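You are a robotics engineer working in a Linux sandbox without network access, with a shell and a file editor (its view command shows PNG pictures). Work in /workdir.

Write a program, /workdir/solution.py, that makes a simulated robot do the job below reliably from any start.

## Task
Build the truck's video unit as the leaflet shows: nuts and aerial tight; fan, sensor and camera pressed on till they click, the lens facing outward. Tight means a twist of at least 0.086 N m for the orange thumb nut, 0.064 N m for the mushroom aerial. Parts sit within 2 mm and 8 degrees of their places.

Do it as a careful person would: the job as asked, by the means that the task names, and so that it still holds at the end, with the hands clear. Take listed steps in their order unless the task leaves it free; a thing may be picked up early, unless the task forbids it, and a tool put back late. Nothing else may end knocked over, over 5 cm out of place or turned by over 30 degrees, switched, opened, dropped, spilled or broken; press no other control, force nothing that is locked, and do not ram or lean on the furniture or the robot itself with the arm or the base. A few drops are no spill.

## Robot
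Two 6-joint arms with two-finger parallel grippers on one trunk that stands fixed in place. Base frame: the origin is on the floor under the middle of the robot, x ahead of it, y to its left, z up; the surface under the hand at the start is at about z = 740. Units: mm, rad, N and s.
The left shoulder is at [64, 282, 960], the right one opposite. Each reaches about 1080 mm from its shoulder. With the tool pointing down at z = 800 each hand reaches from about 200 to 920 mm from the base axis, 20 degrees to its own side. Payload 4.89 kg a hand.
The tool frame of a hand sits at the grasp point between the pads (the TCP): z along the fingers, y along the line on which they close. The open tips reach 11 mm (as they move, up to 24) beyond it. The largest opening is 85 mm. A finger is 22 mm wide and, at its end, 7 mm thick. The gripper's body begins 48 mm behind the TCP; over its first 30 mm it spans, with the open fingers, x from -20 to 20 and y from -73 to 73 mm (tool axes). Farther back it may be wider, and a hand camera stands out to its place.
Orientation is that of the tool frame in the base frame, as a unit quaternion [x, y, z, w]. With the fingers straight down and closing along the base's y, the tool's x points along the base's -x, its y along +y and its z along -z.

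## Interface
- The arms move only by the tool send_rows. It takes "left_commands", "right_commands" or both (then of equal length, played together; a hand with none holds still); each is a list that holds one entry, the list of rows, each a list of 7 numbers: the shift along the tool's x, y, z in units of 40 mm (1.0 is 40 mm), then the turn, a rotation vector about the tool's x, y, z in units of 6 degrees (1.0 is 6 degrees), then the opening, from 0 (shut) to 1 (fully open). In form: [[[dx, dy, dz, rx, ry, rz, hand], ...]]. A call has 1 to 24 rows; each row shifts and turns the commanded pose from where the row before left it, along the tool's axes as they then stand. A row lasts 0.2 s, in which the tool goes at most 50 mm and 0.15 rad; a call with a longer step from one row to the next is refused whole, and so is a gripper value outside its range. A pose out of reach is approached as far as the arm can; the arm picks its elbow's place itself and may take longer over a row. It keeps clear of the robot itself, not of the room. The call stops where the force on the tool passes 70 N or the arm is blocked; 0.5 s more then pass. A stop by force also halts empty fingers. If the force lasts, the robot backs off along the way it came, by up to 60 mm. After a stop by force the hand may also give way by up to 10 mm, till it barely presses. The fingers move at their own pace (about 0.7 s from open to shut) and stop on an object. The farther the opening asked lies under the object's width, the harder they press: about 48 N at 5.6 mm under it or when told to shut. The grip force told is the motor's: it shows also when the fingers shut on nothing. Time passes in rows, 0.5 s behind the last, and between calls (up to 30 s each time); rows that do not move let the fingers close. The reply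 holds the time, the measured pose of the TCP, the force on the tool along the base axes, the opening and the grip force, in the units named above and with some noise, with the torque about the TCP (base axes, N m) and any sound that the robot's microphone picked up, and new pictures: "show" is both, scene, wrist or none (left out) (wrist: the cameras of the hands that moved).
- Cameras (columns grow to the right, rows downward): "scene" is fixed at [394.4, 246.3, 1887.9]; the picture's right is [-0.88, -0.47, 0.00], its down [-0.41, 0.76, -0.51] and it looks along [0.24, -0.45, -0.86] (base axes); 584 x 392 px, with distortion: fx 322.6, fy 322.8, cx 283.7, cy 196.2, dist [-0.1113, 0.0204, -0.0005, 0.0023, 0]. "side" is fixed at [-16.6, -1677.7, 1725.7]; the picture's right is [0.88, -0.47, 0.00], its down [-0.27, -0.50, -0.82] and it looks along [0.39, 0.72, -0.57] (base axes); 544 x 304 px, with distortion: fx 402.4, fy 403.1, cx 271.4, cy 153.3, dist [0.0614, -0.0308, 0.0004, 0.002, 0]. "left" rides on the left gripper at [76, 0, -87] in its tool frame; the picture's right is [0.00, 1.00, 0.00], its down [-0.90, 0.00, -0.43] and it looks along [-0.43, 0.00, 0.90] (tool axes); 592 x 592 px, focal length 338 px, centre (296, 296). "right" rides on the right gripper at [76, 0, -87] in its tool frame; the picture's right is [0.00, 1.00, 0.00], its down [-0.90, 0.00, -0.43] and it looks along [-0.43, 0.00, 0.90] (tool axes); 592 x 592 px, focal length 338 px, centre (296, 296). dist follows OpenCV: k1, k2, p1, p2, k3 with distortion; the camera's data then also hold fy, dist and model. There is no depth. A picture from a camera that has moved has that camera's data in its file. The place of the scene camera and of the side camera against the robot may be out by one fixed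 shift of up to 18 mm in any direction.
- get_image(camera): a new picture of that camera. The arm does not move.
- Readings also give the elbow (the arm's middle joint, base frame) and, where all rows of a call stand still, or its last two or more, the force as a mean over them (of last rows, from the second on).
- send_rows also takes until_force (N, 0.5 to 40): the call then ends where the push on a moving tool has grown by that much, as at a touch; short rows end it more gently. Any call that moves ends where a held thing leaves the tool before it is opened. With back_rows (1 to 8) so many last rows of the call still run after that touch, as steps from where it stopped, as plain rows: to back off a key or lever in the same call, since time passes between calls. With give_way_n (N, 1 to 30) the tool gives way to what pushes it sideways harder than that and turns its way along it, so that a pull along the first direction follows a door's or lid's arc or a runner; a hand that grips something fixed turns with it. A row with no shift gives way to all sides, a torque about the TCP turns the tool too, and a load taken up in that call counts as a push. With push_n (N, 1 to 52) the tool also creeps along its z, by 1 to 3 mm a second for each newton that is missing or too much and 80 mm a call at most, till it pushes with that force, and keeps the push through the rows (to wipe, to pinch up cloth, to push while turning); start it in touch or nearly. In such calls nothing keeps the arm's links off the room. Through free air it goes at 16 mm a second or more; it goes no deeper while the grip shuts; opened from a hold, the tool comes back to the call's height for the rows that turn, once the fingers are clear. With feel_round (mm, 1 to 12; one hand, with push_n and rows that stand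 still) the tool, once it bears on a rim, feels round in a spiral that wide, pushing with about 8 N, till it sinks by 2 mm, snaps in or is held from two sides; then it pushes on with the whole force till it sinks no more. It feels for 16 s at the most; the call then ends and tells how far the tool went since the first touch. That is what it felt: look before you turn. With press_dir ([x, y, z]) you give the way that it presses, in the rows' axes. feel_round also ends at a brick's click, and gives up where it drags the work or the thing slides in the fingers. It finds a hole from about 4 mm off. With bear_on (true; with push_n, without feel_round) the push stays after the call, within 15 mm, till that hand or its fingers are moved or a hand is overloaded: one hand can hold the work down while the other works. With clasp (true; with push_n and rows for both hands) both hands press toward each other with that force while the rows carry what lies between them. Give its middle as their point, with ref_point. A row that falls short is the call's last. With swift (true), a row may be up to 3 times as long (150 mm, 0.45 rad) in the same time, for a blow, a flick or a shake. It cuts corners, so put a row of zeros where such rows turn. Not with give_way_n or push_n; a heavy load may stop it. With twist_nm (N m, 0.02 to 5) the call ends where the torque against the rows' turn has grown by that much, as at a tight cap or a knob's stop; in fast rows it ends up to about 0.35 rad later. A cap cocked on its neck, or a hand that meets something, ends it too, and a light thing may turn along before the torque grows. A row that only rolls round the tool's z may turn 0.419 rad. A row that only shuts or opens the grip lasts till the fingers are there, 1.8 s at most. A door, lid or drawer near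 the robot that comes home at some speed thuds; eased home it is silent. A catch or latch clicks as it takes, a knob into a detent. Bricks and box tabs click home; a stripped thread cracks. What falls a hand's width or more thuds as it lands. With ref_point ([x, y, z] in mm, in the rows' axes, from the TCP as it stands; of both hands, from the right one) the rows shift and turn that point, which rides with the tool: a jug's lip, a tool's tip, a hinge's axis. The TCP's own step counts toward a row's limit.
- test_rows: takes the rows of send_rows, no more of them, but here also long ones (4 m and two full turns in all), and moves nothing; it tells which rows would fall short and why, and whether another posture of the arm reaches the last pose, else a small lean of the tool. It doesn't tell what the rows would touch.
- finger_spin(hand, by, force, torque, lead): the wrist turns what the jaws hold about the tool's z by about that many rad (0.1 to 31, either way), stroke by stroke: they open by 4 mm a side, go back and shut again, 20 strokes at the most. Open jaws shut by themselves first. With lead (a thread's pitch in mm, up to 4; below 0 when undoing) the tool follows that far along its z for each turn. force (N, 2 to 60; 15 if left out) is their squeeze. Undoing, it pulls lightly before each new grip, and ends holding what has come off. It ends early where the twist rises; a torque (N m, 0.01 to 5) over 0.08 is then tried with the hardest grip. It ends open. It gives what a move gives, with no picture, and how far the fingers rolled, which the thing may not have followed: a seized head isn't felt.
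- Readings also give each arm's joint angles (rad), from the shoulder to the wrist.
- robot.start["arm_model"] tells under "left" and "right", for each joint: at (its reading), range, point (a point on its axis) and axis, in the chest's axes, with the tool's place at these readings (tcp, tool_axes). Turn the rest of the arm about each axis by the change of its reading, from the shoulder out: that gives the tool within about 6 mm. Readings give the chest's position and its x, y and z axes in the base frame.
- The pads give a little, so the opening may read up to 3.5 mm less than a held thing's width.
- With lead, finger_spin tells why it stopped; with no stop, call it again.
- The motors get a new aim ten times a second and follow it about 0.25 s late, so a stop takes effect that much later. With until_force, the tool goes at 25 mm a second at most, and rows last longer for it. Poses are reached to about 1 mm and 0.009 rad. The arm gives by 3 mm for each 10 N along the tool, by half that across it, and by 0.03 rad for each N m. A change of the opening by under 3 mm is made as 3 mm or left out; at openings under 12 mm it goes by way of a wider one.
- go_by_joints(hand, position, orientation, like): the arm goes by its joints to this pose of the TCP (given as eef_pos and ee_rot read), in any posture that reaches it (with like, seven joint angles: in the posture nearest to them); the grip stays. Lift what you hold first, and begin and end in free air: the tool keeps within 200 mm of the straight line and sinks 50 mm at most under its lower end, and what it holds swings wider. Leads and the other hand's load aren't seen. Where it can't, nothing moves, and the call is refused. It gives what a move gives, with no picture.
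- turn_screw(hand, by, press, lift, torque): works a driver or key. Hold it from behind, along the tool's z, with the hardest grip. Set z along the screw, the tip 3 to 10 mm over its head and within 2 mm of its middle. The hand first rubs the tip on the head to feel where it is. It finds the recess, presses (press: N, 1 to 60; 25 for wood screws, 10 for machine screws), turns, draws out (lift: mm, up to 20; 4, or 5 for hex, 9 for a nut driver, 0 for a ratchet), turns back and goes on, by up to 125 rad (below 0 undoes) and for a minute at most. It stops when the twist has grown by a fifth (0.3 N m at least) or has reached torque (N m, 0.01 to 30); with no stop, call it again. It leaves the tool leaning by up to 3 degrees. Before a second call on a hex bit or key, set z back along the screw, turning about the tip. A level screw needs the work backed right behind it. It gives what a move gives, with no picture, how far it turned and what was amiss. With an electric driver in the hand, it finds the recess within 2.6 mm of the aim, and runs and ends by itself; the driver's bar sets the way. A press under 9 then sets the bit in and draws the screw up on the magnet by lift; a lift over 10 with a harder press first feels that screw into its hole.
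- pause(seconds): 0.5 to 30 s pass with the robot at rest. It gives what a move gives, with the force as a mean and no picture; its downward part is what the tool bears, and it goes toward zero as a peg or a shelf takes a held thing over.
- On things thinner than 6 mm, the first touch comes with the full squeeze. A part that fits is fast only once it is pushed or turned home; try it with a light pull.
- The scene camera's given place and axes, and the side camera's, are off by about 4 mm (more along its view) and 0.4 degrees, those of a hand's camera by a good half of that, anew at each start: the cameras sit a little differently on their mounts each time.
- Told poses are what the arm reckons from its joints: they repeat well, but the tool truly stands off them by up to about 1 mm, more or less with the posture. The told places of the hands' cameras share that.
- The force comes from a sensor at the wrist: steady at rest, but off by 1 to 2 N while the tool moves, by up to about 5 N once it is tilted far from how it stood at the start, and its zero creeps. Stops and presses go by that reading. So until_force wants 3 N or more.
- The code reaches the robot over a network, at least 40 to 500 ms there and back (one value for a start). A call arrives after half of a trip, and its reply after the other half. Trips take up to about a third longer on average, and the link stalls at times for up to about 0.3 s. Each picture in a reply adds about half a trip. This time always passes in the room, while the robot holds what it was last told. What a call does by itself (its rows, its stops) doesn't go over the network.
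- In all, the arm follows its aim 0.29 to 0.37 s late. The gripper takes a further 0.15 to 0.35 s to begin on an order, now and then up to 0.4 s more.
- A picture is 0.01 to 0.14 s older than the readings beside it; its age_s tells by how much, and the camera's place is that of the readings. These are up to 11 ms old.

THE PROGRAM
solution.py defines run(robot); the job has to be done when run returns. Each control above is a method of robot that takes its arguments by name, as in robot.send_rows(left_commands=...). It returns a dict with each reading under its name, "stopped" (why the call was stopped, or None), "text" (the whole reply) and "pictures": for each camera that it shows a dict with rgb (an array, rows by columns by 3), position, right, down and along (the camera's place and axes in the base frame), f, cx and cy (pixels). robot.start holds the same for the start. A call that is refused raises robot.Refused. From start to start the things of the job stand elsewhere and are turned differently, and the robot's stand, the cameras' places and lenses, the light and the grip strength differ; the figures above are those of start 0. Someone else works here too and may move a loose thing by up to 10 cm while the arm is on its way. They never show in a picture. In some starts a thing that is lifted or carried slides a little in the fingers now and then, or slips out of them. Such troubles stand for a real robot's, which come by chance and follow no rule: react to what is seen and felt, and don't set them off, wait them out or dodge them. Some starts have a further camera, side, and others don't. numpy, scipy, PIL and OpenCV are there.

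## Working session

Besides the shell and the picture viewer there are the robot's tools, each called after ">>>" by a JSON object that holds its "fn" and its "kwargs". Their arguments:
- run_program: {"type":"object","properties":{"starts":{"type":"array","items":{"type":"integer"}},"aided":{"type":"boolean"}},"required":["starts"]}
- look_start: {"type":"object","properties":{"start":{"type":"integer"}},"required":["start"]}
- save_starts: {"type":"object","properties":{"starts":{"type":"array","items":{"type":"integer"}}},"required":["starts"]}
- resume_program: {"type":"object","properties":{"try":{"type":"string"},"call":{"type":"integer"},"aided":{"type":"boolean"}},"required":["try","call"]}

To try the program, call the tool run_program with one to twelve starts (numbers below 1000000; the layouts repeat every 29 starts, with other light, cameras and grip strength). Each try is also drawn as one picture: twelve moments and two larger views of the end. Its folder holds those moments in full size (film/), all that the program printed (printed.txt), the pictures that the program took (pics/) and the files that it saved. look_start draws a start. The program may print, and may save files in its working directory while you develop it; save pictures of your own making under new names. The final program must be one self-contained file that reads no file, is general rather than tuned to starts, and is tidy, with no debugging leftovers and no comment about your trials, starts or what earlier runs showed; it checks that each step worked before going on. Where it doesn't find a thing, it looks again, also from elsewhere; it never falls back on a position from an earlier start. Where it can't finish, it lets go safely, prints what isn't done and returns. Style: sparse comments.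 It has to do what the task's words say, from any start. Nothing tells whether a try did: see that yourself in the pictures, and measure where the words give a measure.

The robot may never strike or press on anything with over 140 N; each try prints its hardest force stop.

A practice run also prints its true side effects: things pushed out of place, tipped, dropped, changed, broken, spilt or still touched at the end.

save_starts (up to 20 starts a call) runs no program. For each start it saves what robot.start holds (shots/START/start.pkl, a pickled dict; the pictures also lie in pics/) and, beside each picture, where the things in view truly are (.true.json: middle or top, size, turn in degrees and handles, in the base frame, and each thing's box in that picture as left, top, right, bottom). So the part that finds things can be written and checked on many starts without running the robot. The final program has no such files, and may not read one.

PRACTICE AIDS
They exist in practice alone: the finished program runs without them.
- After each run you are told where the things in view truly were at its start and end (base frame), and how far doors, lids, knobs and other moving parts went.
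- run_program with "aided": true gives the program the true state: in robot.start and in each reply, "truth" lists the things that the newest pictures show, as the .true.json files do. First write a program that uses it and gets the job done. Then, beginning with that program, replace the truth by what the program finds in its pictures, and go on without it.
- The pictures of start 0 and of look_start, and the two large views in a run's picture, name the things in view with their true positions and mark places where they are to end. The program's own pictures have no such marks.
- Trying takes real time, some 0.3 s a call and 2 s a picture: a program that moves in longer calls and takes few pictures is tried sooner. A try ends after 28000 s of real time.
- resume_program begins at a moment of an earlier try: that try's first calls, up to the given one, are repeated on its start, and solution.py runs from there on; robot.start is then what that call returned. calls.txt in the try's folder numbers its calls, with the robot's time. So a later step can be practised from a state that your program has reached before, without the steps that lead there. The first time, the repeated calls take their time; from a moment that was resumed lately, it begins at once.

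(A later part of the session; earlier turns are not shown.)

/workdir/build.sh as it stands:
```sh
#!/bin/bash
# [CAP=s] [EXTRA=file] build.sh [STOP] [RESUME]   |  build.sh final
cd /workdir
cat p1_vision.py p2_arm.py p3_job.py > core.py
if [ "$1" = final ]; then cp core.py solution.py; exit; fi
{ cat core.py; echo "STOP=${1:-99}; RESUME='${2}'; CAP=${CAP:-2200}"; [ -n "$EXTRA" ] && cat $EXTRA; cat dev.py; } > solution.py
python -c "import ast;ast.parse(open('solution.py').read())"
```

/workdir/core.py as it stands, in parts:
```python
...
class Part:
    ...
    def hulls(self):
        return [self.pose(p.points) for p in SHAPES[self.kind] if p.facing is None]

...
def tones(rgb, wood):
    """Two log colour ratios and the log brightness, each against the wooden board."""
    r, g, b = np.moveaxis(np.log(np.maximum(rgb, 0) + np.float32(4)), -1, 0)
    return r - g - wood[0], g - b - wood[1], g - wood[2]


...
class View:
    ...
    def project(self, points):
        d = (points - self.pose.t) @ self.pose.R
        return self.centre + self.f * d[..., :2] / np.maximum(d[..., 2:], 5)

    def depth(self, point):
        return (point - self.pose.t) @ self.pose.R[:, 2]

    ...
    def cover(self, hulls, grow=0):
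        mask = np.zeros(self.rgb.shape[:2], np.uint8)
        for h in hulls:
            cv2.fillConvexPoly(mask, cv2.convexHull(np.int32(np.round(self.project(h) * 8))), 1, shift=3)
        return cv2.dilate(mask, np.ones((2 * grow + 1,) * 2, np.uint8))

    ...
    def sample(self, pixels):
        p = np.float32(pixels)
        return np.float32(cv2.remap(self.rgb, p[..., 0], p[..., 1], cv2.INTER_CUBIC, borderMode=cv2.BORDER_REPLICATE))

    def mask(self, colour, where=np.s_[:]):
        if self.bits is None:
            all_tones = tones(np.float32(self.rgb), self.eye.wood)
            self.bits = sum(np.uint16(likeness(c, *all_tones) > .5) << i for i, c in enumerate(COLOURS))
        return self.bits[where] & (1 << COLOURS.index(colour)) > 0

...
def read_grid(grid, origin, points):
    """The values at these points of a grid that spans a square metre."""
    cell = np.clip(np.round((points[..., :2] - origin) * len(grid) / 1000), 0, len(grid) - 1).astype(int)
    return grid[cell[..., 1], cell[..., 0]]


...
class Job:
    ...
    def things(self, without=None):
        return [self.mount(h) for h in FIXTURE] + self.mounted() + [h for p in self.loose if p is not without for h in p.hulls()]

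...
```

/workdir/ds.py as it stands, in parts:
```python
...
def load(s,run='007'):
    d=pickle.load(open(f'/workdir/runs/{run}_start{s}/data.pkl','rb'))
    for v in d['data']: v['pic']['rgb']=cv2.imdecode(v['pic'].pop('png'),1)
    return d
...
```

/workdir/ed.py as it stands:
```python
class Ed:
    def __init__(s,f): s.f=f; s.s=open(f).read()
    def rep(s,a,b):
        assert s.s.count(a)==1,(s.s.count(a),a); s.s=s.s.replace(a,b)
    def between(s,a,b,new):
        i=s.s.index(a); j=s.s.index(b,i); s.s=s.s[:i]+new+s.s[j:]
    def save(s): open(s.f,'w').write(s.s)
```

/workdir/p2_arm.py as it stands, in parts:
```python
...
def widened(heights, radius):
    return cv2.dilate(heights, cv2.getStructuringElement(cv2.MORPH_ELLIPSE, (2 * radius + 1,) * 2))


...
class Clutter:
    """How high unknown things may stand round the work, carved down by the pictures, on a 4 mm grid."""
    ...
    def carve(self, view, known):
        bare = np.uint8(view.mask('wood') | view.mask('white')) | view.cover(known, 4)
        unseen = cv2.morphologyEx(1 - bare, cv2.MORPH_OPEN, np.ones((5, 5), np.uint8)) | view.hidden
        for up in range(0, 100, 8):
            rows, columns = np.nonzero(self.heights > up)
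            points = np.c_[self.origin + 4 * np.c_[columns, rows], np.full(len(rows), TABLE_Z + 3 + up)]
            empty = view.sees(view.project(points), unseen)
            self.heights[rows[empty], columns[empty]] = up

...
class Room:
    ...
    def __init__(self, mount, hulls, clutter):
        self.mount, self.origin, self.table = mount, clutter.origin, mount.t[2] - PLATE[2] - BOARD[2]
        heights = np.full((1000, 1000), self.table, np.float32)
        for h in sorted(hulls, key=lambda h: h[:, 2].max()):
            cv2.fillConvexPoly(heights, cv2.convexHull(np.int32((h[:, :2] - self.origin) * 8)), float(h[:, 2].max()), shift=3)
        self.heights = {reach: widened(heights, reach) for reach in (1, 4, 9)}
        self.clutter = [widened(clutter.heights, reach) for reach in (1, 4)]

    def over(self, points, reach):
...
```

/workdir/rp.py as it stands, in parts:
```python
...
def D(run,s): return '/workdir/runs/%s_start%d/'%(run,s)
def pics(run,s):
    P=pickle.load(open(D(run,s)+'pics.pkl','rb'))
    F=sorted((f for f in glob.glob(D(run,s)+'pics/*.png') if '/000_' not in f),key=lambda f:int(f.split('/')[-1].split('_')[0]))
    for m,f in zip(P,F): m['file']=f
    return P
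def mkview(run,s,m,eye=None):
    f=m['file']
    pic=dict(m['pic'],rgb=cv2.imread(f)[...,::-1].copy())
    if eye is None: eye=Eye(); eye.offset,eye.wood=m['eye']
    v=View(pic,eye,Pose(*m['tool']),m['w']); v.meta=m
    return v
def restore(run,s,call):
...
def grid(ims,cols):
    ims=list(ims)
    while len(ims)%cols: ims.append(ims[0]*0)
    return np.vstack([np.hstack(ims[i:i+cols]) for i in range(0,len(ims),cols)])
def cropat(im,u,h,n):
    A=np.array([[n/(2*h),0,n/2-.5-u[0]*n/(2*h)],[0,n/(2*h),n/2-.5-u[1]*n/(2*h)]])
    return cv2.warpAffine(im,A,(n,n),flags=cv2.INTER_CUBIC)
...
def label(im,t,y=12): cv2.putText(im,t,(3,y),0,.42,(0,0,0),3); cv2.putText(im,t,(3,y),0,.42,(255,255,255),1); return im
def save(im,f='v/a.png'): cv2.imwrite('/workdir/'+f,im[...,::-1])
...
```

View /workdir/runs/015_start24/film.png

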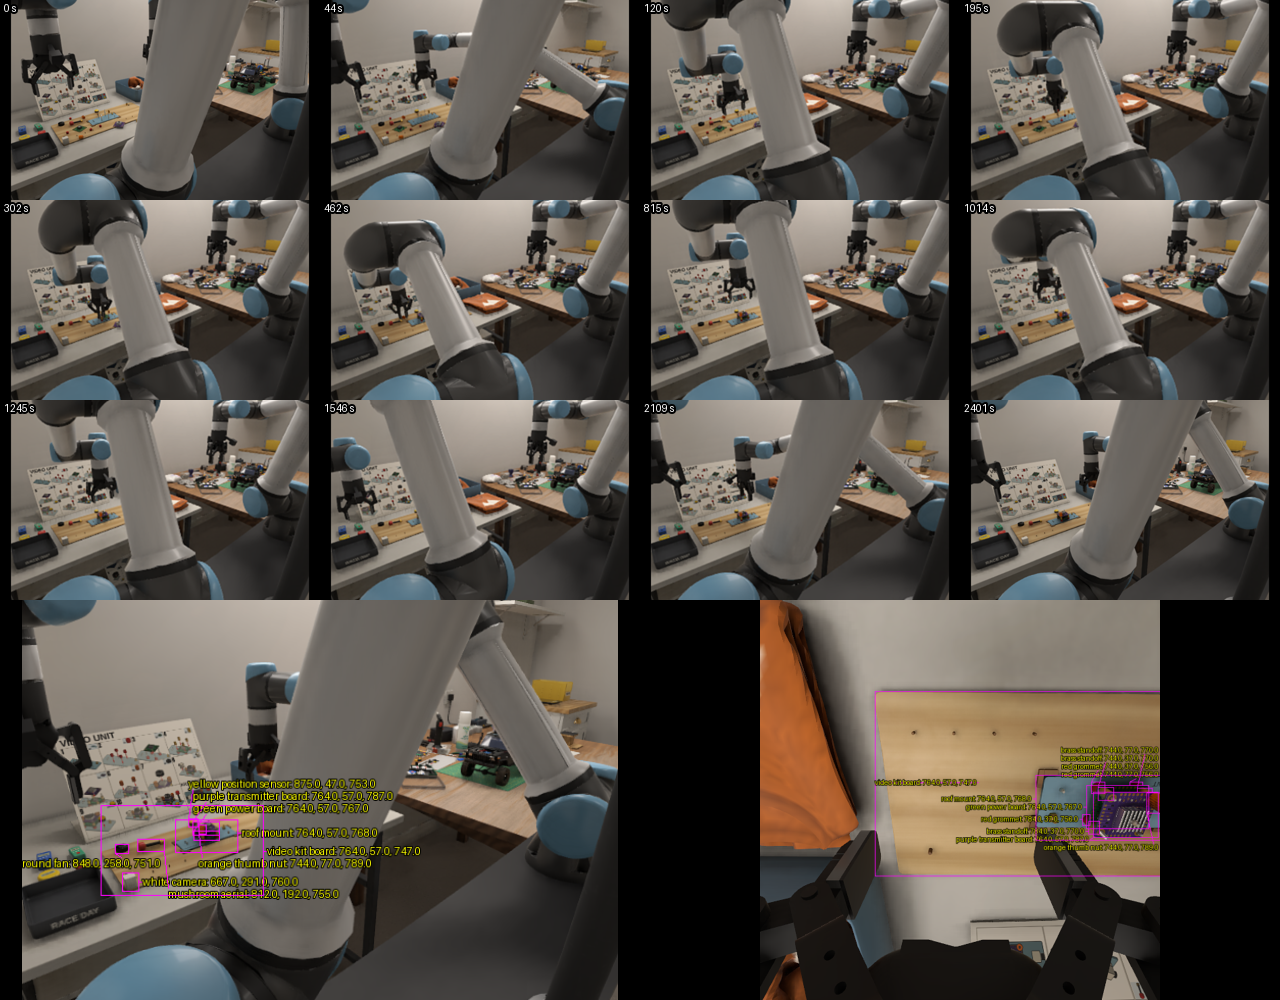

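```bash
cd /workdir && cat > tk.py <<'E'
# tk.py RUN START 'truth name' [hi]: track truth positions of a kind through the pictures
from rp import *
import sys
run,s,name=sys.argv[1],int(sys.argv[2]),sys.argv[3]; last=None
for m in pickle.load(open(D(run,s)+'pics.pkl','rb')):
    if len(sys.argv)>4 and m['n']>int(sys.argv[4]): break
    T=[(tuple(int(c) for c in t['centre']),t['tilt']) for t in m['truth'] or [] if t['name']==name]
    if T!=last and T: print(m['n'],m['ctx'][-1:],T); last=T
E
python tk.py 015 24 'orange thumb nut' 430 | cut -c1-150; grep -n "heard" runs/015_start24/log.txt | cut -c1-260 | head
```

```text
5 [] [((657, 221, 754), 90), ((846, 137, 754), 90)]
94 ['confirm'] [((448, 229, 8), 90), ((846, 135, 754), 90)]
109 ['search'] [((448, 229, 8), 90), ((845, 136, 754), 90)]
367 ['set_down'] [((448, 229, 8), 90), ((762, 177, 813), 90)]
378 ['thread_on'] [((448, 229, 8), 90), ((762, 118, 818), 1)]
392 ['confirm'] [((448, 229, 8), 90), ((743, 76, 793), 0)]
414 ['inspect'] [((448, 229, 8), 90), ((744, 77, 789), 0)]
95:      #89 t110.2  left=10 until_force=8 -> [744.8, 74.6, 776.2] F[-0.4, 0.2, 2.7] w11.2 heard: thud, thud
```

```bash
cd /workdir && sed -n 58,100p runs/015_start24/log.txt | cut -c1-330; python - <<'E'
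from rp import *
ims=[]
for m in pics('015',24):
    if 55<m['n']<96:
        v=mkview('015',24,m); ims.append(label(cv2.resize(v.rgb,(400,400)),str(m['n'])))
        print(m['n'],[(t['name'][:8],t['centre']) for t in m['truth'] if t['name'] in('red grommet','orange thumb nut')])
save(grid(ims[-6:],3))
E
```

```text
   > inspect [[700.29 105.4  751.19], grommet]
      #67 t84.1  left=2 -> [768.2, 105.7, 845.8] F[0.4, 0.4, -0.1] w85.2 
      #69 picture left
      #70 t86.4  left=2 -> [700.3, 76.2, 845.9] F[-0.2, 0.4, 0.0] w85.2 
      #72 picture left
    > note 
    < note [<green board 748.9 194.7 752.7 ax[0. 0. 1.] s0.44 low746.2>, <purple board 662.5 19.1 752.2 ax[-0. -0.  1.] s0.31 low746.2>, <nut 657.2 221.2 754.2 ax[ 0.32  0.95 -0.  ] s0.45 low746.2>, <grommet 700.2 105.4 751.2 ax[ 0. -0.  1.] s0.56 low746.2>, <grommet 697.4 157.2 751.2 ax[0. 0. 1.] s0.59 low746.2>, <standoff 814.
   < inspect [<grommet 700.2 105.4 751.2 ax[ 0. -0.  1.] s0.56 low746.2>, <grommet 697.4 157.2 751.2 ax[0. 0. 1.] s0.59 low746.2>]
  < locate <grommet 700.2 105.4 751.2 ax[ 0. -0.  1.] s0.56 low746.2> truth [699.0, 106.0, 751.0] tilt 0 yaw -128.0
  > take [<grommet 700.2 105.4 751.2 ax[ 0. -0.  1.] s0.56 low746.2>]
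   > plan_grasp [<grommet 700.2 105.4 751.2 ax[ 0. -0.  1.] s0.56 low746.2>, []]
   < plan_grasp G(P(700.2 105.4 771.8|z[-0.  0. -1.] h-175) w11.5 cost1.4 risk0.0)
      #73 t90.6  left=1 -> [699.5, 105.5, 831.2] F[0.1, 0.5, -0.4] w18.4 
      #74 t91.8  left=2 -> [699.7, 105.3, 785.6] F[0.0, 0.1, 0.1] w18.4 
   > close_on [<grommet 700.2 105.4 751.2 ax[ 0. -0.  1.] s0.56 low746.2>, G(P(700.2 105.4 771.8|z[-0.  0. -1.] h-175) w11.5 cost1.4 risk0.0), 13.70]
      #75 t93.5  left=5 until_force=4 -> [699.9, 104.9, 771.5] F[0.2, 0.4, -0.4] w18.4 
      #76 t94.8  left=1 -> [699.9, 104.9, 771.3] F[0.2, 0.7, -0.1] w11.2 
   < close_on <grommet -0.3 0.0 20.1 ax[ 0. -0. -1.] s0.00 low15.1>
 > thread_on [Step('grommet', -20, -20, 0, 0, 37, 40)]
  > seat_for [Step('grommet', -20, -20, 0, 0, 37, 40)]
  < seat_for [P(-20.0 -20.0 0.0|z[0. 0. 1.] h120), 0.02]
      #77 t96.2  left=3 -> [699.7, 105.3, 831.8] F[0.0, 0.3, -0.8] w11.2 
      #78 t97.5  left=3 -> [804.1, 69.3, 832.1] F[-0.3, 0.4, 0.0] w11.2 
      #80 picture left
  > check_hold []
  < check_hold <grommet -1.0 -0.4 20.1 ax[ 0.  0. -1.] s0.45 low15.1>
  > check_mount []
  < check_mount P(766.5 54.4 751.2|z[0. 0. 1.] h-90) yaw -89.71 True
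      #81 t99.8  left=2 -> [744.9, 75.0, 832.4] F[0.5, 0.3, 0.0] w11.2 
      #82 t100.8  left=1 -> [744.9, 74.9, 823.8] F[-0.1, 0.6, -0.3] w11.2 
      #83 t101.7  left=1 -> [744.8, 74.9, 825.2] F[-0.4, 0.5, -0.3] w11.2 
      #84 t102.6  left=1 -> [745.8, 74.1, 823.9] F[-0.3, 0.4, 0.0] w11.2 
      #85 t103.5  left=1 -> [745.8, 74.2, 824.0] F[-0.2, 0.1, -0.2] w11.2 
      #86 t104.5  left=1 -> [745.0, 74.7, 824.7] F[0.3, 0.2, -0.3] w11.2 
      #88 t107.4  left=6 until_force=8 -> [744.6, 74.7, 812.6] F[0.5, 0.2, -0.6] w11.2 
  > height []
  < height 36.27
      #89 t110.2  left=10 until_force=8 -> [744.8, 74.6, 776.2] F[-0.4, 0.2, 2.7] w11.2 heard: thud, thud
  > height []
  < height -0.13
  > height []
  < height -0.13
  > height []
57 [('red grom', [699.0, 106.0, 751.0]), ('red grom', [893.0, 195.0, 745.0]), ('red grom', [696.0, 158.0, 751.0]), ('red grom', [740.0, 258.0, 751.0]), ('orange t', [657.0, 221.0, 754.0]), ('orange t', [846.0, 137.0, 754.0])]
60 [('red grom', [699.0, 106.0, 751.0]), ('red grom', [893.0, 195.0, 745.0]), ('red grom', [696.0, 158.0, 751.0]), ('red grom', [740.0, 258.0, 751.0]), ('orange t', [657.0, 221.0, 754.0]), ('orange t', [846.0, 137.0, 754.0])]
63 [('red grom', [699.0, 106.0, 751.0]), ('red grom', [893.0, 195.0, 745.0]), ('red grom', [696.0, 158.0, 751.0]), ('red grom', [740.0, 258.0, 751.0]), ('orange t', [657.0, 221.0, 754.0]), ('orange t', [846.0, 137.0, 754.0])]
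66 [('red grom', [699.0, 106.0, 751.0]), ('red grom', [893.0, 195.0, 745.0]), ('red grom', [696.0, 158.0, 751.0]), ('red grom', [740.0, 258.0, 751.0]), ('orange t', [657.0, 221.0, 754.0]), ('orange t', [846.0, 137.0, 754.0])]
69 [('red grom', [699.0, 106.0, 751.0]), ('red grom', [893.0, 195.0, 745.0]), ('red grom', [696.0, 158.0, 751.0]), ('red grom', [740.0, 258.0, 751.0]), ('orange t', [657.0, 221.0, 754.0]), ('orange t', [846.0, 137.0, 754.0])]
72 [('red grom', [699.0, 106.0, 751.0]), ('red grom', [893.0, 195.0, 745.0]), ('red grom', [696.0, 158.0, 751.0]), ('red grom', [740.0, 258.0, 751.0]), ('orange t', [657.0, 221.0, 754.0]), ('orange t', [846.0, 137.0, 754.0])]
80 [('red grom', [803.0, 69.0, 812.0]), ('red grom', [893.0, 195.0, 745.0]), ('red grom', [696.0, 158.0, 751.0]), ('red grom', [740.0, 258.0, 751.0]), ('orange t', [657.0, 221.0, 754.0]), ('orange t', [846.0, 137.0, 754.0])]
94 [('red grom', [744.0, 74.0, 756.0]), ('red grom', [893.0, 195.0, 745.0]), ('red grom', [696.0, 158.0, 751.0]), ('red grom', [740.0, 258.0, 751.0]), ('orange t', [448.0, 229.0, 8.0]), ('orange t', [846.0, 135.0, 754.0])]
```

View /workdir/v/a.png

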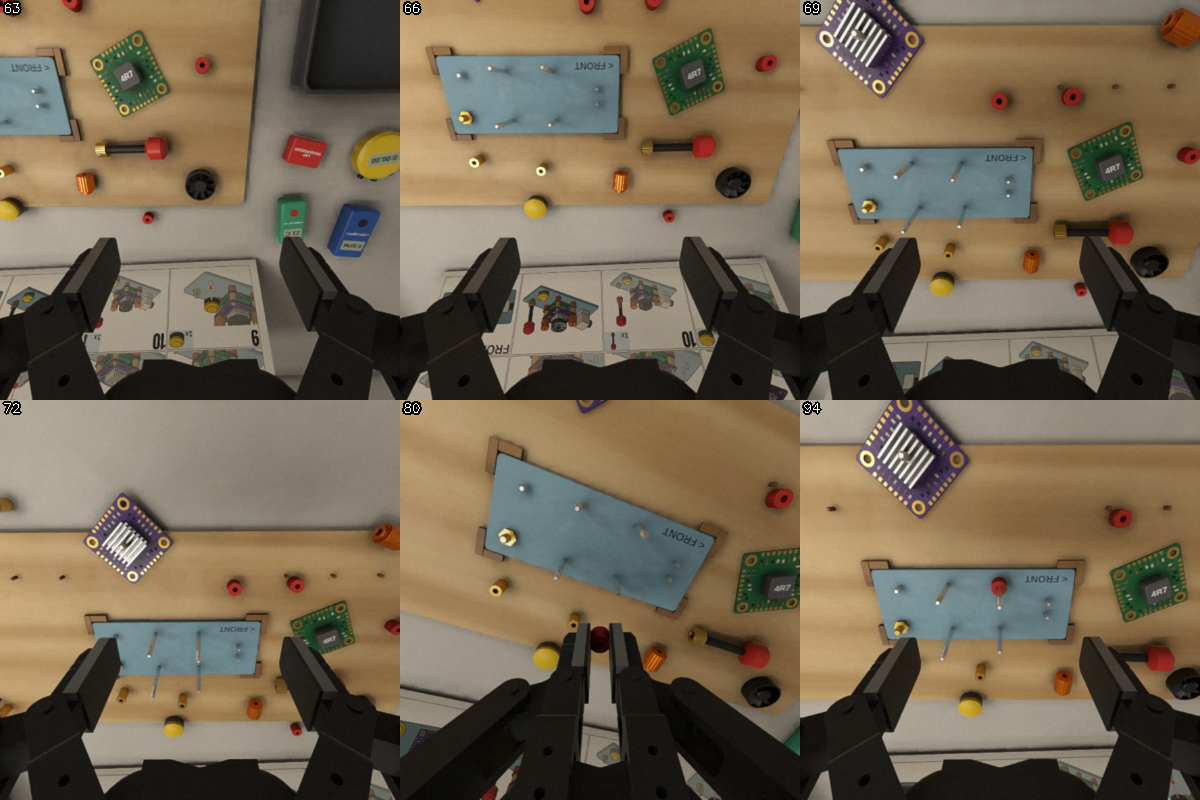

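```bash
cd /workdir && grep -n "TROUBLE\|< locate\|< fallen" runs/015_start36/log.txt | cut -c1-200 | tail -22 | head -9; python - <<'E'
from rp import *
ims=[]
P=pics('015',36)
for m in P[-6:]:
    v=mkview('015',36,m); c=np.array([563,20,756.]); ims.append(label(cropat(v.rgb,v.project(c),60*338/v.depth(c),400),str(m['n'])))
save(grid(ims,3))
E
grep -n "TROUBLE\|< locate\|plan_grasp G\|< close_on\|< check_hold\|CHECKP" runs/015_start45/log.txt | cut -c1-220 | sed -n '/step 13/,$p' | head -44
```

```text
185:  < locate <grommet 631.4 250.2 751.6 ax[-0. -0.  1.] s0.46 low746.6> truth [632.0, 251.0, 751.0] tilt 0 yaw 10.0
242:  < locate <grommet 636.3 -32.7 751.6 ax[ 0. -0.  1.] s0.50 low746.6> truth [637.0, -32.0, 751.0] tilt 0 yaw -171.0
300:  < locate <green board 540.0 215.4 753.1 ax[0. 0. 1.] s0.39 low746.6> truth [540.0, 216.0, 752.0] tilt 0 yaw 148.0
357:  < locate <standoff 479.9 -122.5 753.6 ax[-0.  0.  1.] s0.34 low746.6> truth [480.0, -122.0, 753.0] tilt 0 yaw 82.0
415:  < locate <standoff 466.7 -150.7 753.6 ax[-0. -0.  1.] s0.35 low746.6> truth [467.0, -150.0, 753.0] tilt 0 yaw 94.0
474:  < locate <standoff 497.9 -190.0 753.6 ax[-0. -0.  1.] s0.33 low746.6> truth [498.0, -189.0, 753.0] tilt 0 yaw -47.0
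490:!!! TROUBLE the part slipped out of the fingers
513:  < locate <standoff 433.5 108.2 747.6 ax[-0.  0.  1.] s0.20 low740.6> truth [434.0, 109.0, 747.0] tilt 0 yaw -107.0
570:  < locate <standoff 562.4 12.4 751.6 ax[ 0.71  0.7  -0.  ] s0.19 low746.6> truth [563.0, 13.0, 756.0] tilt 90 yaw -45.0
1013:CHECKPOINT call 552 step 13 t1128 cpu 50
1027:  < locate <camera 748.8 321.0 756.3 ax[0.   0.74 0.67] s0.26 low739.5> truth [749.0, 316.0, 761.0] tilt 47 yaw 90.0
1030:   < plan_grasp G(P(748.8 320.3 771.8|z[ 0.    0.28 -0.96] h-90) w24 cost10.3 risk0.0)
1035:!!! TROUBLE the fingers met something over the camera
1038:CHECKPOINT call 564 step 13 t1147 cpu 54
1057:  < locate <camera 748.9 320.9 756.5 ax[-0.    0.75  0.66] s0.25 low739.7> truth [749.0, 316.0, 761.0] tilt 47 yaw 90.0
1060:   < plan_grasp G(P(748.8 320.2 772.0|z[ 0.01  0.28 -0.96] h-90) w24 cost20.3 risk0.0)
1065:!!! TROUBLE the fingers met something over the camera
1068:CHECKPOINT call 580 step 13 t1175 cpu 61
1087:  < locate <camera 748.4 320.9 757.1 ax[0.01 0.74 0.67] s0.24 low740.2> truth [749.0, 316.0, 761.0] tilt 47 yaw 90.0
1090:   < plan_grasp G(P(748.6 320.2 772.7|z[-0.01  0.28 -0.96] h-91) w24 cost30.3 risk0.0)
1095:!!! TROUBLE the fingers met something over the camera
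1098:CHECKPOINT call 596 step 13 t1206 cpu 71
1117:  < locate <camera 748.7 320.8 757.3 ax[0.01 0.74 0.68] s0.22 low740.4> truth [749.0, 316.0, 761.0] tilt 47 yaw 90.0
1120:   < plan_grasp G(P(748.7 320.0 772.9|z[-0.    0.28 -0.96] h-90) w24 cost40.4 risk0.0)
1125:!!! TROUBLE the fingers met something over the camera
1128:CHECKPOINT call 612 step 13 t1236 cpu 78
1148:  < locate <camera 748.7 320.4 757.0 ax[-0.01  0.72  0.69] s0.23 low740.0> truth [749.0, 316.0, 761.0] tilt 47 yaw 90.0
1151:   < plan_grasp G(P(748.6 319.5 772.9|z[ 0.01  0.28 -0.96] h90) w24 cost51.0 risk0.0)
1158:   < close_on <camera -3.8 0.0 16.5 ax[ 0.88 -0.   -0.47] s0.00 low-5.8>
1167:    < check_hold <camera -3.0 -0.5 16.5 ax[ 0.88  0.   -0.47] s0.33 low-5.8>
1182:  < locate <camera 744.7 248.1 760.3 ax[ 0. -0.  1.] s0.40 low746.3> truth [745.0, 242.0, 760.0] tilt 0 yaw 85.0
1185:   < plan_grasp G(P(744.7 248.1 776.2|z[-0.  0. -1.] h-95) w24 cost1.3 risk0.0)
1191:   < close_on <camera -0.2 0.0 15.2 ax[-0. -0. -1.] s0.00 low1.2>
1199:  < check_hold <camera 1.2 -0.5 15.3 ax[-0.  0. -1.] s0.34 low1.2>
1235:CHECKPOINT call 670 step 14 t1334 cpu 88
1249:  < locate <sensor 804.8 -166.9 753.1 ax[0. 0. 1.] s0.40 low746.1> truth [804.0, -167.0, 753.0] tilt 0 yaw -144.0
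1252:   < plan_grasp G(P(804.8 -166.9 771.4|z[-0. -0. -1.] h-162) w24 cost0.8 risk0.0)
1260:   < close_on <sensor 0.1 0.0 18.0 ax[ 0.  0. -1.] s0.00 low11.0>
1271:     < check_hold <sensor 0.0 -0.8 18.0 ax[ 0.05  0.   -1.  ] s0.63 low10.9>
1276:!!! TROUBLE the sensor does not reach its place as it is held
1279:CHECKPOINT call 692 step 14 t1370 cpu 93
1298:  < locate <sensor 776.3 -121.9 753.1 ax[-0.  0.  1.] s0.37 low746.1> truth [775.0, -121.0, 753.0] tilt 0 yaw -132.0
1301:   < plan_grasp G(P(776.3 -121.9 771.4|z[ 0. -0. -1.] h177) w24 cost0.5 risk0.0)
1307:   < close_on <sensor 0.6 -0.0 18.1 ax[ 0. -0. -1.] s0.00 low11.1>
1318:     < check_hold <sensor 0.5 -0.3 18.1 ax[ 0. -0. -1.] s0.54 low11.1>
1323:!!! TROUBLE the sensor does not reach its place as it is held
1326:CHECKPOINT call 716 step 14 t1404 cpu 97
1345:  < locate <sensor 762.8 -92.6 753.1 ax[-0.  0.  1.] s0.36 low746.1> truth [762.0, -92.0, 753.0] tilt 0 yaw -129.0
1348:   < plan_grasp G(P(762.8 -92.6 771.4|z[ 0. -0. -1.] h-179) w24 cost0.5 risk0.0)
1354:   < close_on <sensor -0.2 -0.0 18.2 ax[ 0. -0. -1.] s0.00 low11.2>
1365:     < check_hold <sensor -0.7 -0.5 18.2 ax[ 0.04 -0.   -1.  ] s0.64 low11.1>
1370:!!! TROUBLE the sensor does not reach its place as it is held
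1373:CHECKPOINT call 740 step 14 t1436 cpu 99
```

View /workdir/v/a.png

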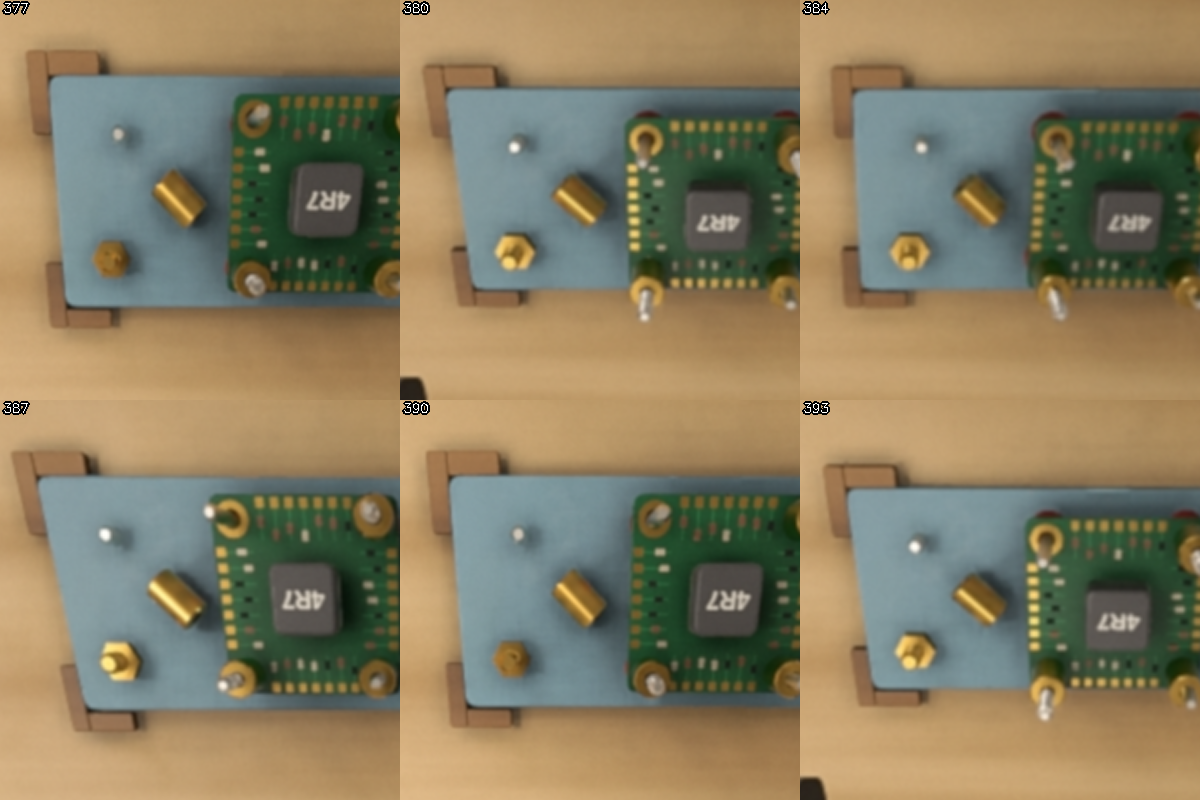

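```bash
cd /workdir && sed -n '1031,1035p;1152,1157p' runs/015_start45/log.txt | cut -c1-200; grep -n "TROUBLE\|< locate\|plan_grasp G\|TOUCH" runs/015_start49/log.txt | cut -c1-200 | grep -B3 "TROUBLE" | cut -c1-190 | head -50; python - <<'E'
from rp import *
ims=[]
for s,c,lo in ((45,[749,316,761.],552),(49,[675,312,758.],0)):
    P=[m for m in pics('015',s) if 'inspect' in m['ctx'] and len(m['placed'])==13]
    for m in P[:2]+P[-2:-1]:
        v=mkview('015',s,m); c=np.array(c); ims.append(label(cropat(np.uint8(np.clip(v.rgb*1.3,0,255)),v.project(c),70*338/v.depth(c),400),'%d %d'%(s,m['n'])))
save(grid(ims,3))
E
```

```text
      #561 t1142.5  left=13 -> [748.8, 320.2, 836.0] F[0.5, 0.9, 0.8] w31.2 
      #562 t1143.5  left=1 -> [748.7, 320.7, 809.7] F[0.6, 1.2, 0.3] w31.2 
   > close_on [<camera 748.8 321.0 756.3 ax[0.   0.74 0.67] s0.26 low739.5>, G(P(748.8 320.3 771.8|z[ 0.    0.28 -0.96] h-90) w24 cost10.3 risk0.0), 37.25]
      #563 t1145.8  left=13 until_force=4 -> [749.3, 320.1, 794.6] F[0.5, 0.2, 1.9] w31.2 stopped in row 8: TOUCH
!!! TROUBLE the fingers met something over the camera
      #626 t1262.1  left=1 -> [727.5, 342.7, 866.0] F[-0.1, -0.5, 0.7] w85.2 
      #627 t1264.5  left=8 -> [748.5, 319.6, 852.1] F[0.4, 0.5, 0.3] w31.6 
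      #628 t1265.6  left=1 -> [748.4, 320.1, 810.5] F[0.6, 1.1, 1.1] w31.6 
   > close_on [<camera 748.7 320.4 757.0 ax[-0.01  0.72  0.69] s0.23 low740.0>, G(P(748.6 319.5 772.9|z[ 0.01  0.28 -0.96] h90) w24 cost51.0 risk0.0), 36.93]
      #629 t1269.0  left=13 until_force=4 -> [748.9, 319.5, 773.9] F[0.5, 0.8, 0.8] w31.6 
      #630 t1270.6  left=1 -> [748.8, 319.6, 773.9] F[0.4, 0.9, 0.3] w24.0 
335:      #201 t250.5  left=10 until_force=8 -> [714.1, 55.2, 789.8] F[-0.1, -0.4, 1.3] w17.9 stopped in row 10: TOUCH
366:  < locate <standoff 639.7 176.1 753.8 ax[-0.  0.  1.] s0.40 low746.8> truth [639.0, 175.0, 753.0] tilt 0 yaw -122.0
369:   < plan_grasp G(P(639.7 176.1 773.6|z[ 0. -0. -1.] h-105) w10 cost4.4 risk0.0)
375:!!! TROUBLE the fingers did not get the standoff
--
584:  < locate <standoff 835.4 -176.7 745.7 ax[1.   0.07 0.  ] s0.36 low740.7> truth [835.0, -176.0, 745.0] tilt 90 yaw 95.0
587:   < plan_grasp G(P(840.3 -176.1 767.6|z[ 0.14  0.   -0.99] h-176) w10 cost16.5 risk6.8)
590:      #323 t418.7  right=15 until_force=5 -> [839.9, -178.7, 800.1] F[-0.2, 0.0, -0.6] w16.9 stopped in row 13 (right hand): TOUCH
591:!!! TROUBLE the hand met something near the standoff
649:  < locate <standoff 835.4 -176.7 745.8 ax[1.   0.09 0.  ] s0.40 low740.7> truth [835.0, -176.0, 745.0] tilt 90 yaw 95.0
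652:   < plan_grasp G(P(840.2 -175.3 768.1|z[ 0.14 -0.03 -0.99] h-174) w10 cost26.2 risk5.8)
659:      #372 t503.5  right=5 until_force=4 -> [839.5, -175.0, 777.6] F[0.1, -0.1, -0.5] w16.4 stopped in row 4 (right hand): TOUCH
660:!!! TROUBLE the fingers met something over the standoff
--
1117:  < locate <camera 673.6 319.7 758.7 ax[0.01 0.26 0.96] s0.38 low741.2> truth [677.0, 321.0, 757.0] tilt 15 yaw -154.0
1120:   < plan_grasp G(P(679.9 322.0 773.1|z[-0.17  0.07 -0.98] h114) w29.5 cost15.3 risk0.0)
1126:      #635 t1208.1  left=13 until_force=4 -> [682.9, 323.6, 799.7] F[-0.9, -1.2, 1.5] w37.2 stopped in row 6: TOUCH
1127:!!! TROUBLE the fingers met something over the camera
1149:  < locate <camera 673.7 319.9 758.4 ax[0.01 0.27 0.96] s0.39 low740.7> truth [677.0, 321.0, 757.0] tilt 15 yaw -154.0
1152:   < plan_grasp G(P(673.9 324.2 773.7|z[-0.01 -0.27 -0.96] h-154) w24 cost24.4 risk13.8)
1158:      #653 t1235.8  left=13 until_force=4 -> [671.5, 329.5, 802.0] F[-1.2, -1.9, 1.8] w31.2 stopped in row 6: TOUCH
1159:!!! TROUBLE the fingers met something over the camera
1182:  < locate <camera 673.7 319.8 758.4 ax[0.01 0.27 0.96] s0.37 low740.8> truth [677.0, 321.0, 757.0] tilt 15 yaw -154.0
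1185:   < plan_grasp G(P(679.4 323.6 773.2|z[-0.12 -0.05 -0.99] h115) w29.5 cost24.8 risk0.0)
1190:      #671 t1264.4  left=12 until_force=4 -> [683.0, 325.0, 800.6] F[-0.5, -1.2, 1.6] w37.2 stopped in row 5: TOUCH
1191:!!! TROUBLE the fingers met something over the camera
1213:  < locate <camera 673.6 319.8 758.9 ax[0.01 0.26 0.96] s0.34 low741.3> truth [677.0, 321.0, 757.0] tilt 15 yaw -154.0
1216:   < plan_grasp G(P(673.8 324.0 774.2|z[-0.01 -0.26 -0.96] h-154) w24 cost33.6 risk13.4)
1222:      #689 t1293.5  left=13 until_force=4 -> [671.4, 329.9, 802.0] F[-0.5, -1.5, 2.3] w31.2 stopped in row 5: TOUCH
1223:!!! TROUBLE the fingers met something over the camera
1266:  < locate <camera 673.6 319.7 758.8 ax[0.01 0.26 0.97] s0.36 low741.3> truth [677.0, 320.0, 757.0] tilt 16 yaw -155.0
1269:   < plan_grasp G(P(679.3 323.4 773.7|z[-0.11 -0.05 -0.99] h115) w29.5 cost34.8 risk0.0)
1273:      #723 t1361.8  left=12 until_force=4 -> [682.5, 325.2, 800.3] F[-0.8, -0.5, 1.1] w36.9 stopped in row 5: TOUCH
1274:!!! TROUBLE the fingers met something over the camera
1296:  < locate <camera 673.7 319.7 758.3 ax[0.01 0.27 0.96] s0.36 low740.7> truth [677.0, 320.0, 757.0] tilt 16 yaw -155.0
1299:   < plan_grasp G(P(673.8 324.0 773.7|z[-0.01 -0.27 -0.96] h-155) w24 cost43.4 risk13.2)
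1307:      #743 t1394.5  left=13 until_force=4 -> [671.3, 330.1, 801.7] F[-0.3, -1.5, 1.6] w31.2 stopped in row 5: TOUCH
1308:!!! TROUBLE the fingers met something over the camera
1332:  < locate <camera 673.8 319.5 759.4 ax[0.   0.27 0.96] s0.29 low741.8> truth [677.0, 320.0, 757.0] tilt 16 yaw -155.0
1335:   < plan_grasp G(P(679.4 323.2 774.3|z[-0.11 -0.05 -0.99] h115) w29.5 cost44.8 risk0.0)
1340:      #762 t1421.3  left=12 until_force=4 -> [681.4, 324.7, 800.4] F[-1.3, -0.8, 1.1] w36.4 stopped in row 5: TOUCH
1341:!!! TROUBLE the fingers met something over the camera
```

View /workdir/v/a.png

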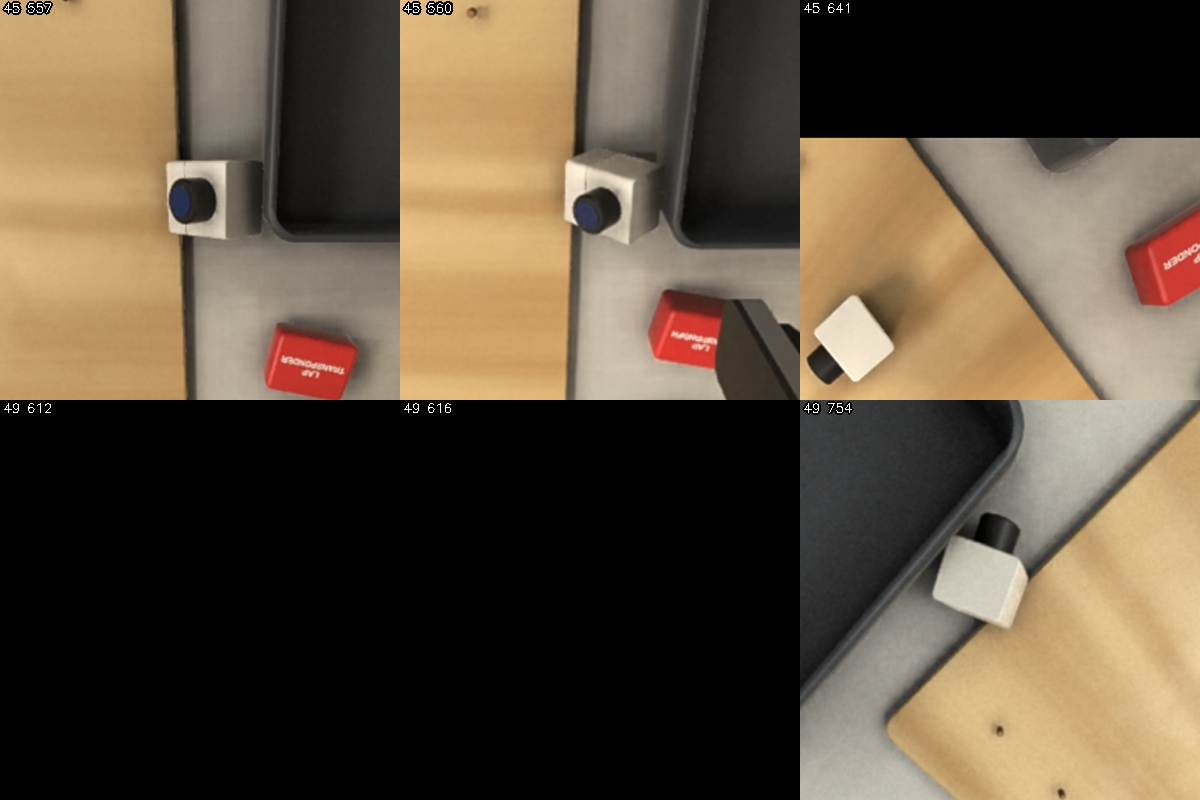

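```bash
cd /workdir && cat > cm.py <<'E'
from rp import *
import sys
def show(job,c,h=100,H=None):
    H=job.clutter.heights if H is None else H
    xs=np.arange(h,-h,-.5); G=np.stack([c[0]+xs[:,None]+0*xs,c[1]+xs+0*xs[:,None]],-1)
    im=cv2.applyColorMap(np.uint8(np.clip(read_grid(H,job.clutter.origin,G)*5,0,255)),cv2.COLORMAP_VIRIDIS)[...,::-1].copy()
    for p in job.loose:
        for hl in p.hulls(): cv2.polylines(im,[cv2.convexHull(np.int32((c[1::-1]+h-hl[:,1::-1])*2))],True,(255,0,0),1)
    return im
if __name__=='__main__':
    ims=[]
    for s,call,c in ((45,570,[749,316,761.]),(49,660,[675,312,758.]),(49,380,[835,-176,745.])):
        job=restore('015',s,call); c=np.array(c); ims.append(show(job,c))
    for s,call,c in ((45,560,[749,316,761.]),(49,650,[675,312,758.]),(49,318,[835,-176,745.])):
        m=[m for m in pics('015',s) if m['n']<=call][-2]; v=mkview('015',s,m)
        xs=np.arange(100,-100,-.5); G=np.stack([c[0]+xs[:,None]+0*xs,c[1]+xs+0*xs[:,None],np.full((400,400),760.)],-1)
        ims.append(np.uint8(np.clip(v.sample(v.project(G))*1.3,0,255)))
    save(grid(ims,3))
E
python cm.py
```

```text
(no output)
```

View /workdir/v/a.png

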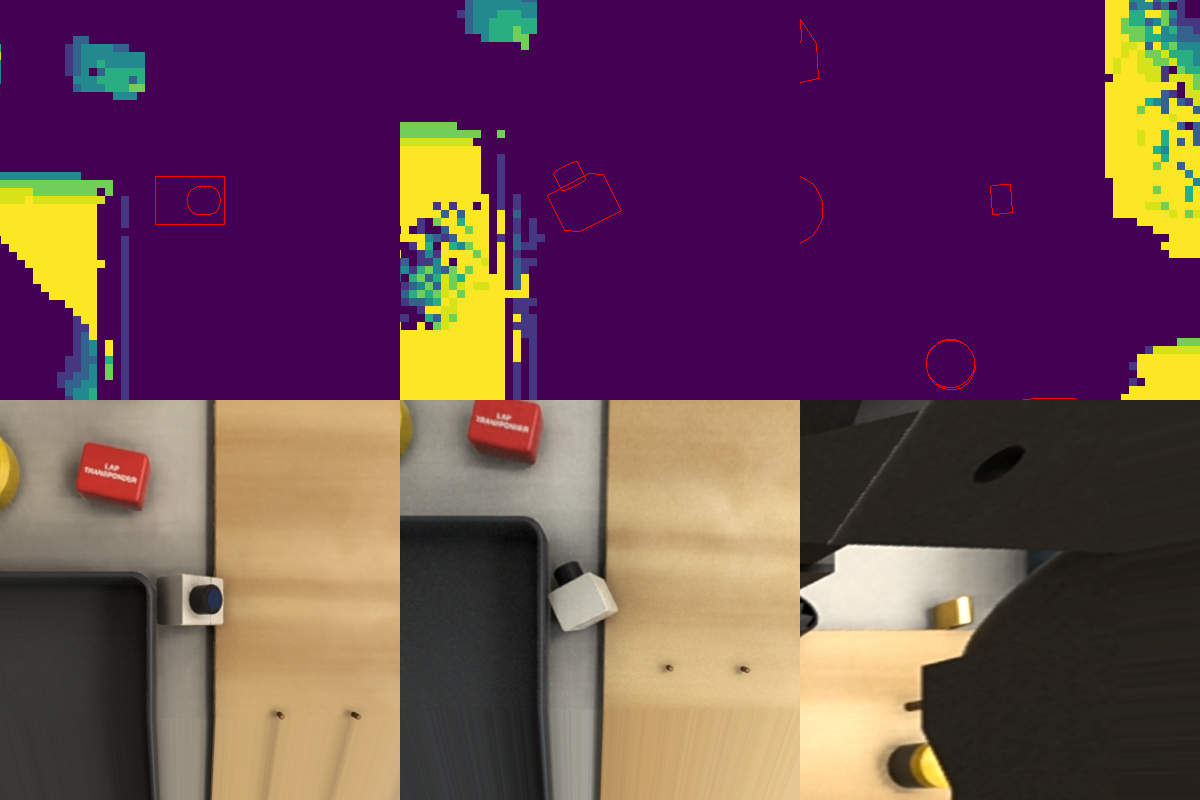

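```bash
cd /workdir && cat > cv1.py <<'E'
from rp import *
ims=[]
for run,s in [('015',k) for k in (22,23,24,27,28,32,35,36,41,44,45,49)]:
    P=pics(run,s); job=restore(run,s,0)
    ms=[m for m in P[:20] if m['side']=='left' and m['ctx'][-1:]==['get_bearings']]
    v=mkview(run,s,ms[6],job.arms['left'].eye)
    a,b,l=tones(np.float32(v.rgb),v.eye.wood)
    wl=np.median(l[v.mask('wood')&(v.hidden==0)])
    w=v.mask('white'); im=v.rgb.copy()
    im[w&(l-wl<-.35)]=(255,255,0); im[w&(l-wl<-.5)]=(255,128,0); im[w&(l-wl<-.65)]=(255,0,0)
    ims.append(label(cv2.resize(im[:440,100:],(328,293)),'%d wood %.2f'%(s,wl)))
save(grid(ims,4))
E
python cv1.py
```

```text
(no output)
```

View /workdir/v/a.png

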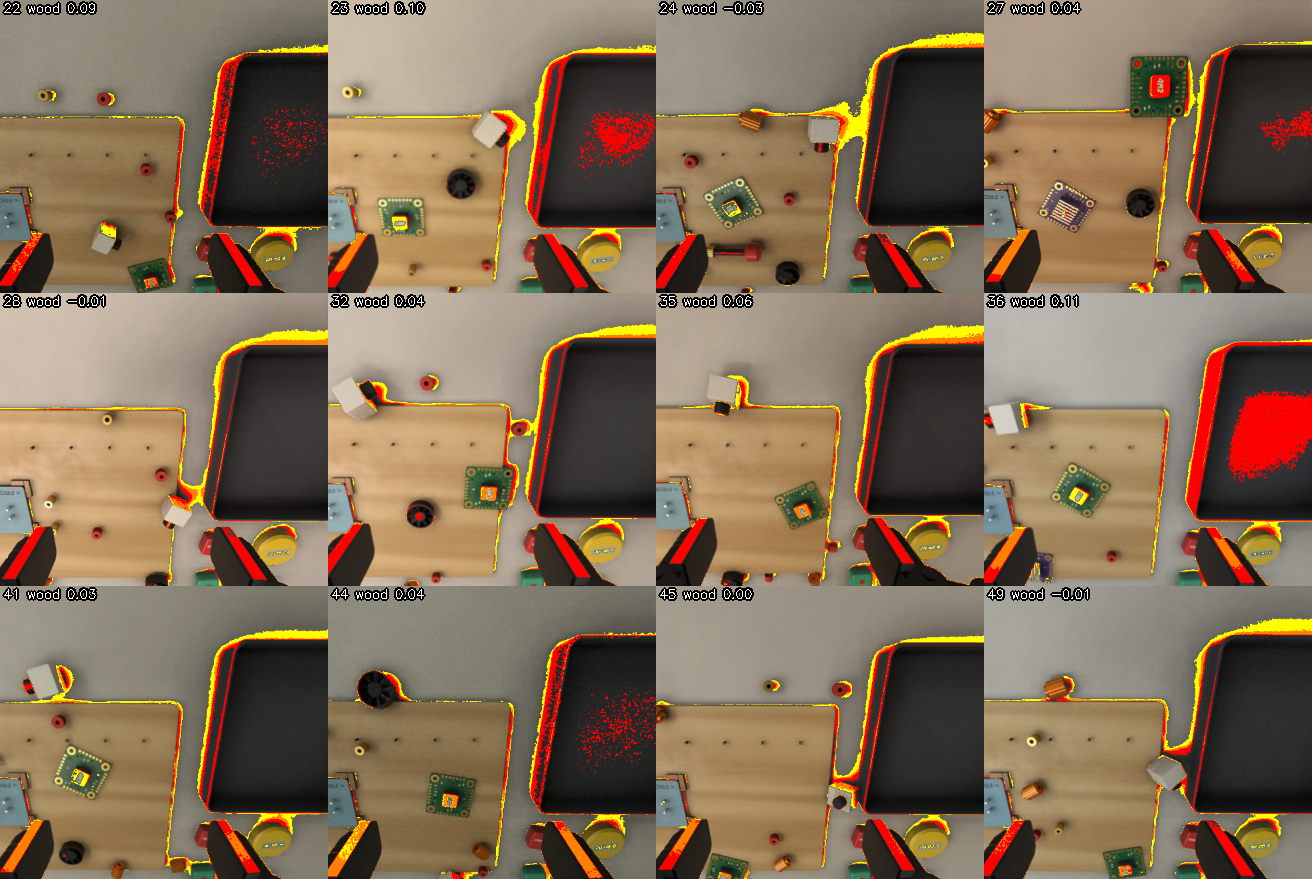

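```bash
cd /workdir && cat > /tmp/e.py <<'E'
from ed import Ed
e=Ed('p2_arm.py')
e.rep('''        bare = np.uint8(view.mask('wood') | view.mask('white')) | view.cover(known, 4)
''','''        wood, green = view.mask('wood'), view.rgb[..., 1]
        lit = green > .6 * np.median(green[wood] if wood.any() else green)
        bare = np.uint8(wood | view.mask('white') & lit) | view.cover(known, 4)
''')
e.rep('''        self.clutter = [widened(clutter.heights, reach) for reach in (1, 4)]
''','''        whole = cv2.morphologyEx(clutter.heights, cv2.MORPH_CLOSE, np.ones((9, 9), np.uint8))  # parts in front leave notches in it
        self.clutter = [widened(whole, reach) for reach in (1, 4)]
''')
e.save()
E
PYTHONPATH=. python /tmp/e.py; ./build.sh 99; cat > cm2.py <<'E'
from cm import *
def recarve(run,s,call):
    job=restore(run,s,call); job.clutter=Clutter(job.mount.t); j0=restore(run,s,0)
    P=[m for m in pics(run,s) if m['n']<=call]
    for i,m in enumerate(P):
        if m['ctx'][-1:] in (['inspect'],['search'],['get_bearings']) and i>0:
            j=restore(run,s,m['n']); v=mkview(run,s,m,j.arms[m['side']].eye)
            if m['ctx'][-1]=='get_bearings' and v.tool.R[2,2]>-.99 or (m['ctx'][-1]=='get_bearings' and v.tool.R[0,0]>-.9): continue
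            job.clutter.carve(v,j.things()[1:])
    return job
if __name__=='__main__':
    A=[];B=[]
    for s,call,c in ((45,570,[749,316,761.]),(49,660,[675,312,758.]),(49,380,[835,-176,745.])):
        job=recarve('015',s,call); c=np.array(c); A.append(show(job,c)); B.append(show(job,c,H=cv2.morphologyEx(job.clutter.heights, cv2.MORPH_CLOSE, np.ones((9, 9), np.uint8))))
        pickle.dump(job.clutter.heights,open('/tmp/cl_%d_%d.pkl'%(s,call),'wb'))
    save(grid(A+B,3))
E
python cm2.py
```

```text
(no output)
```

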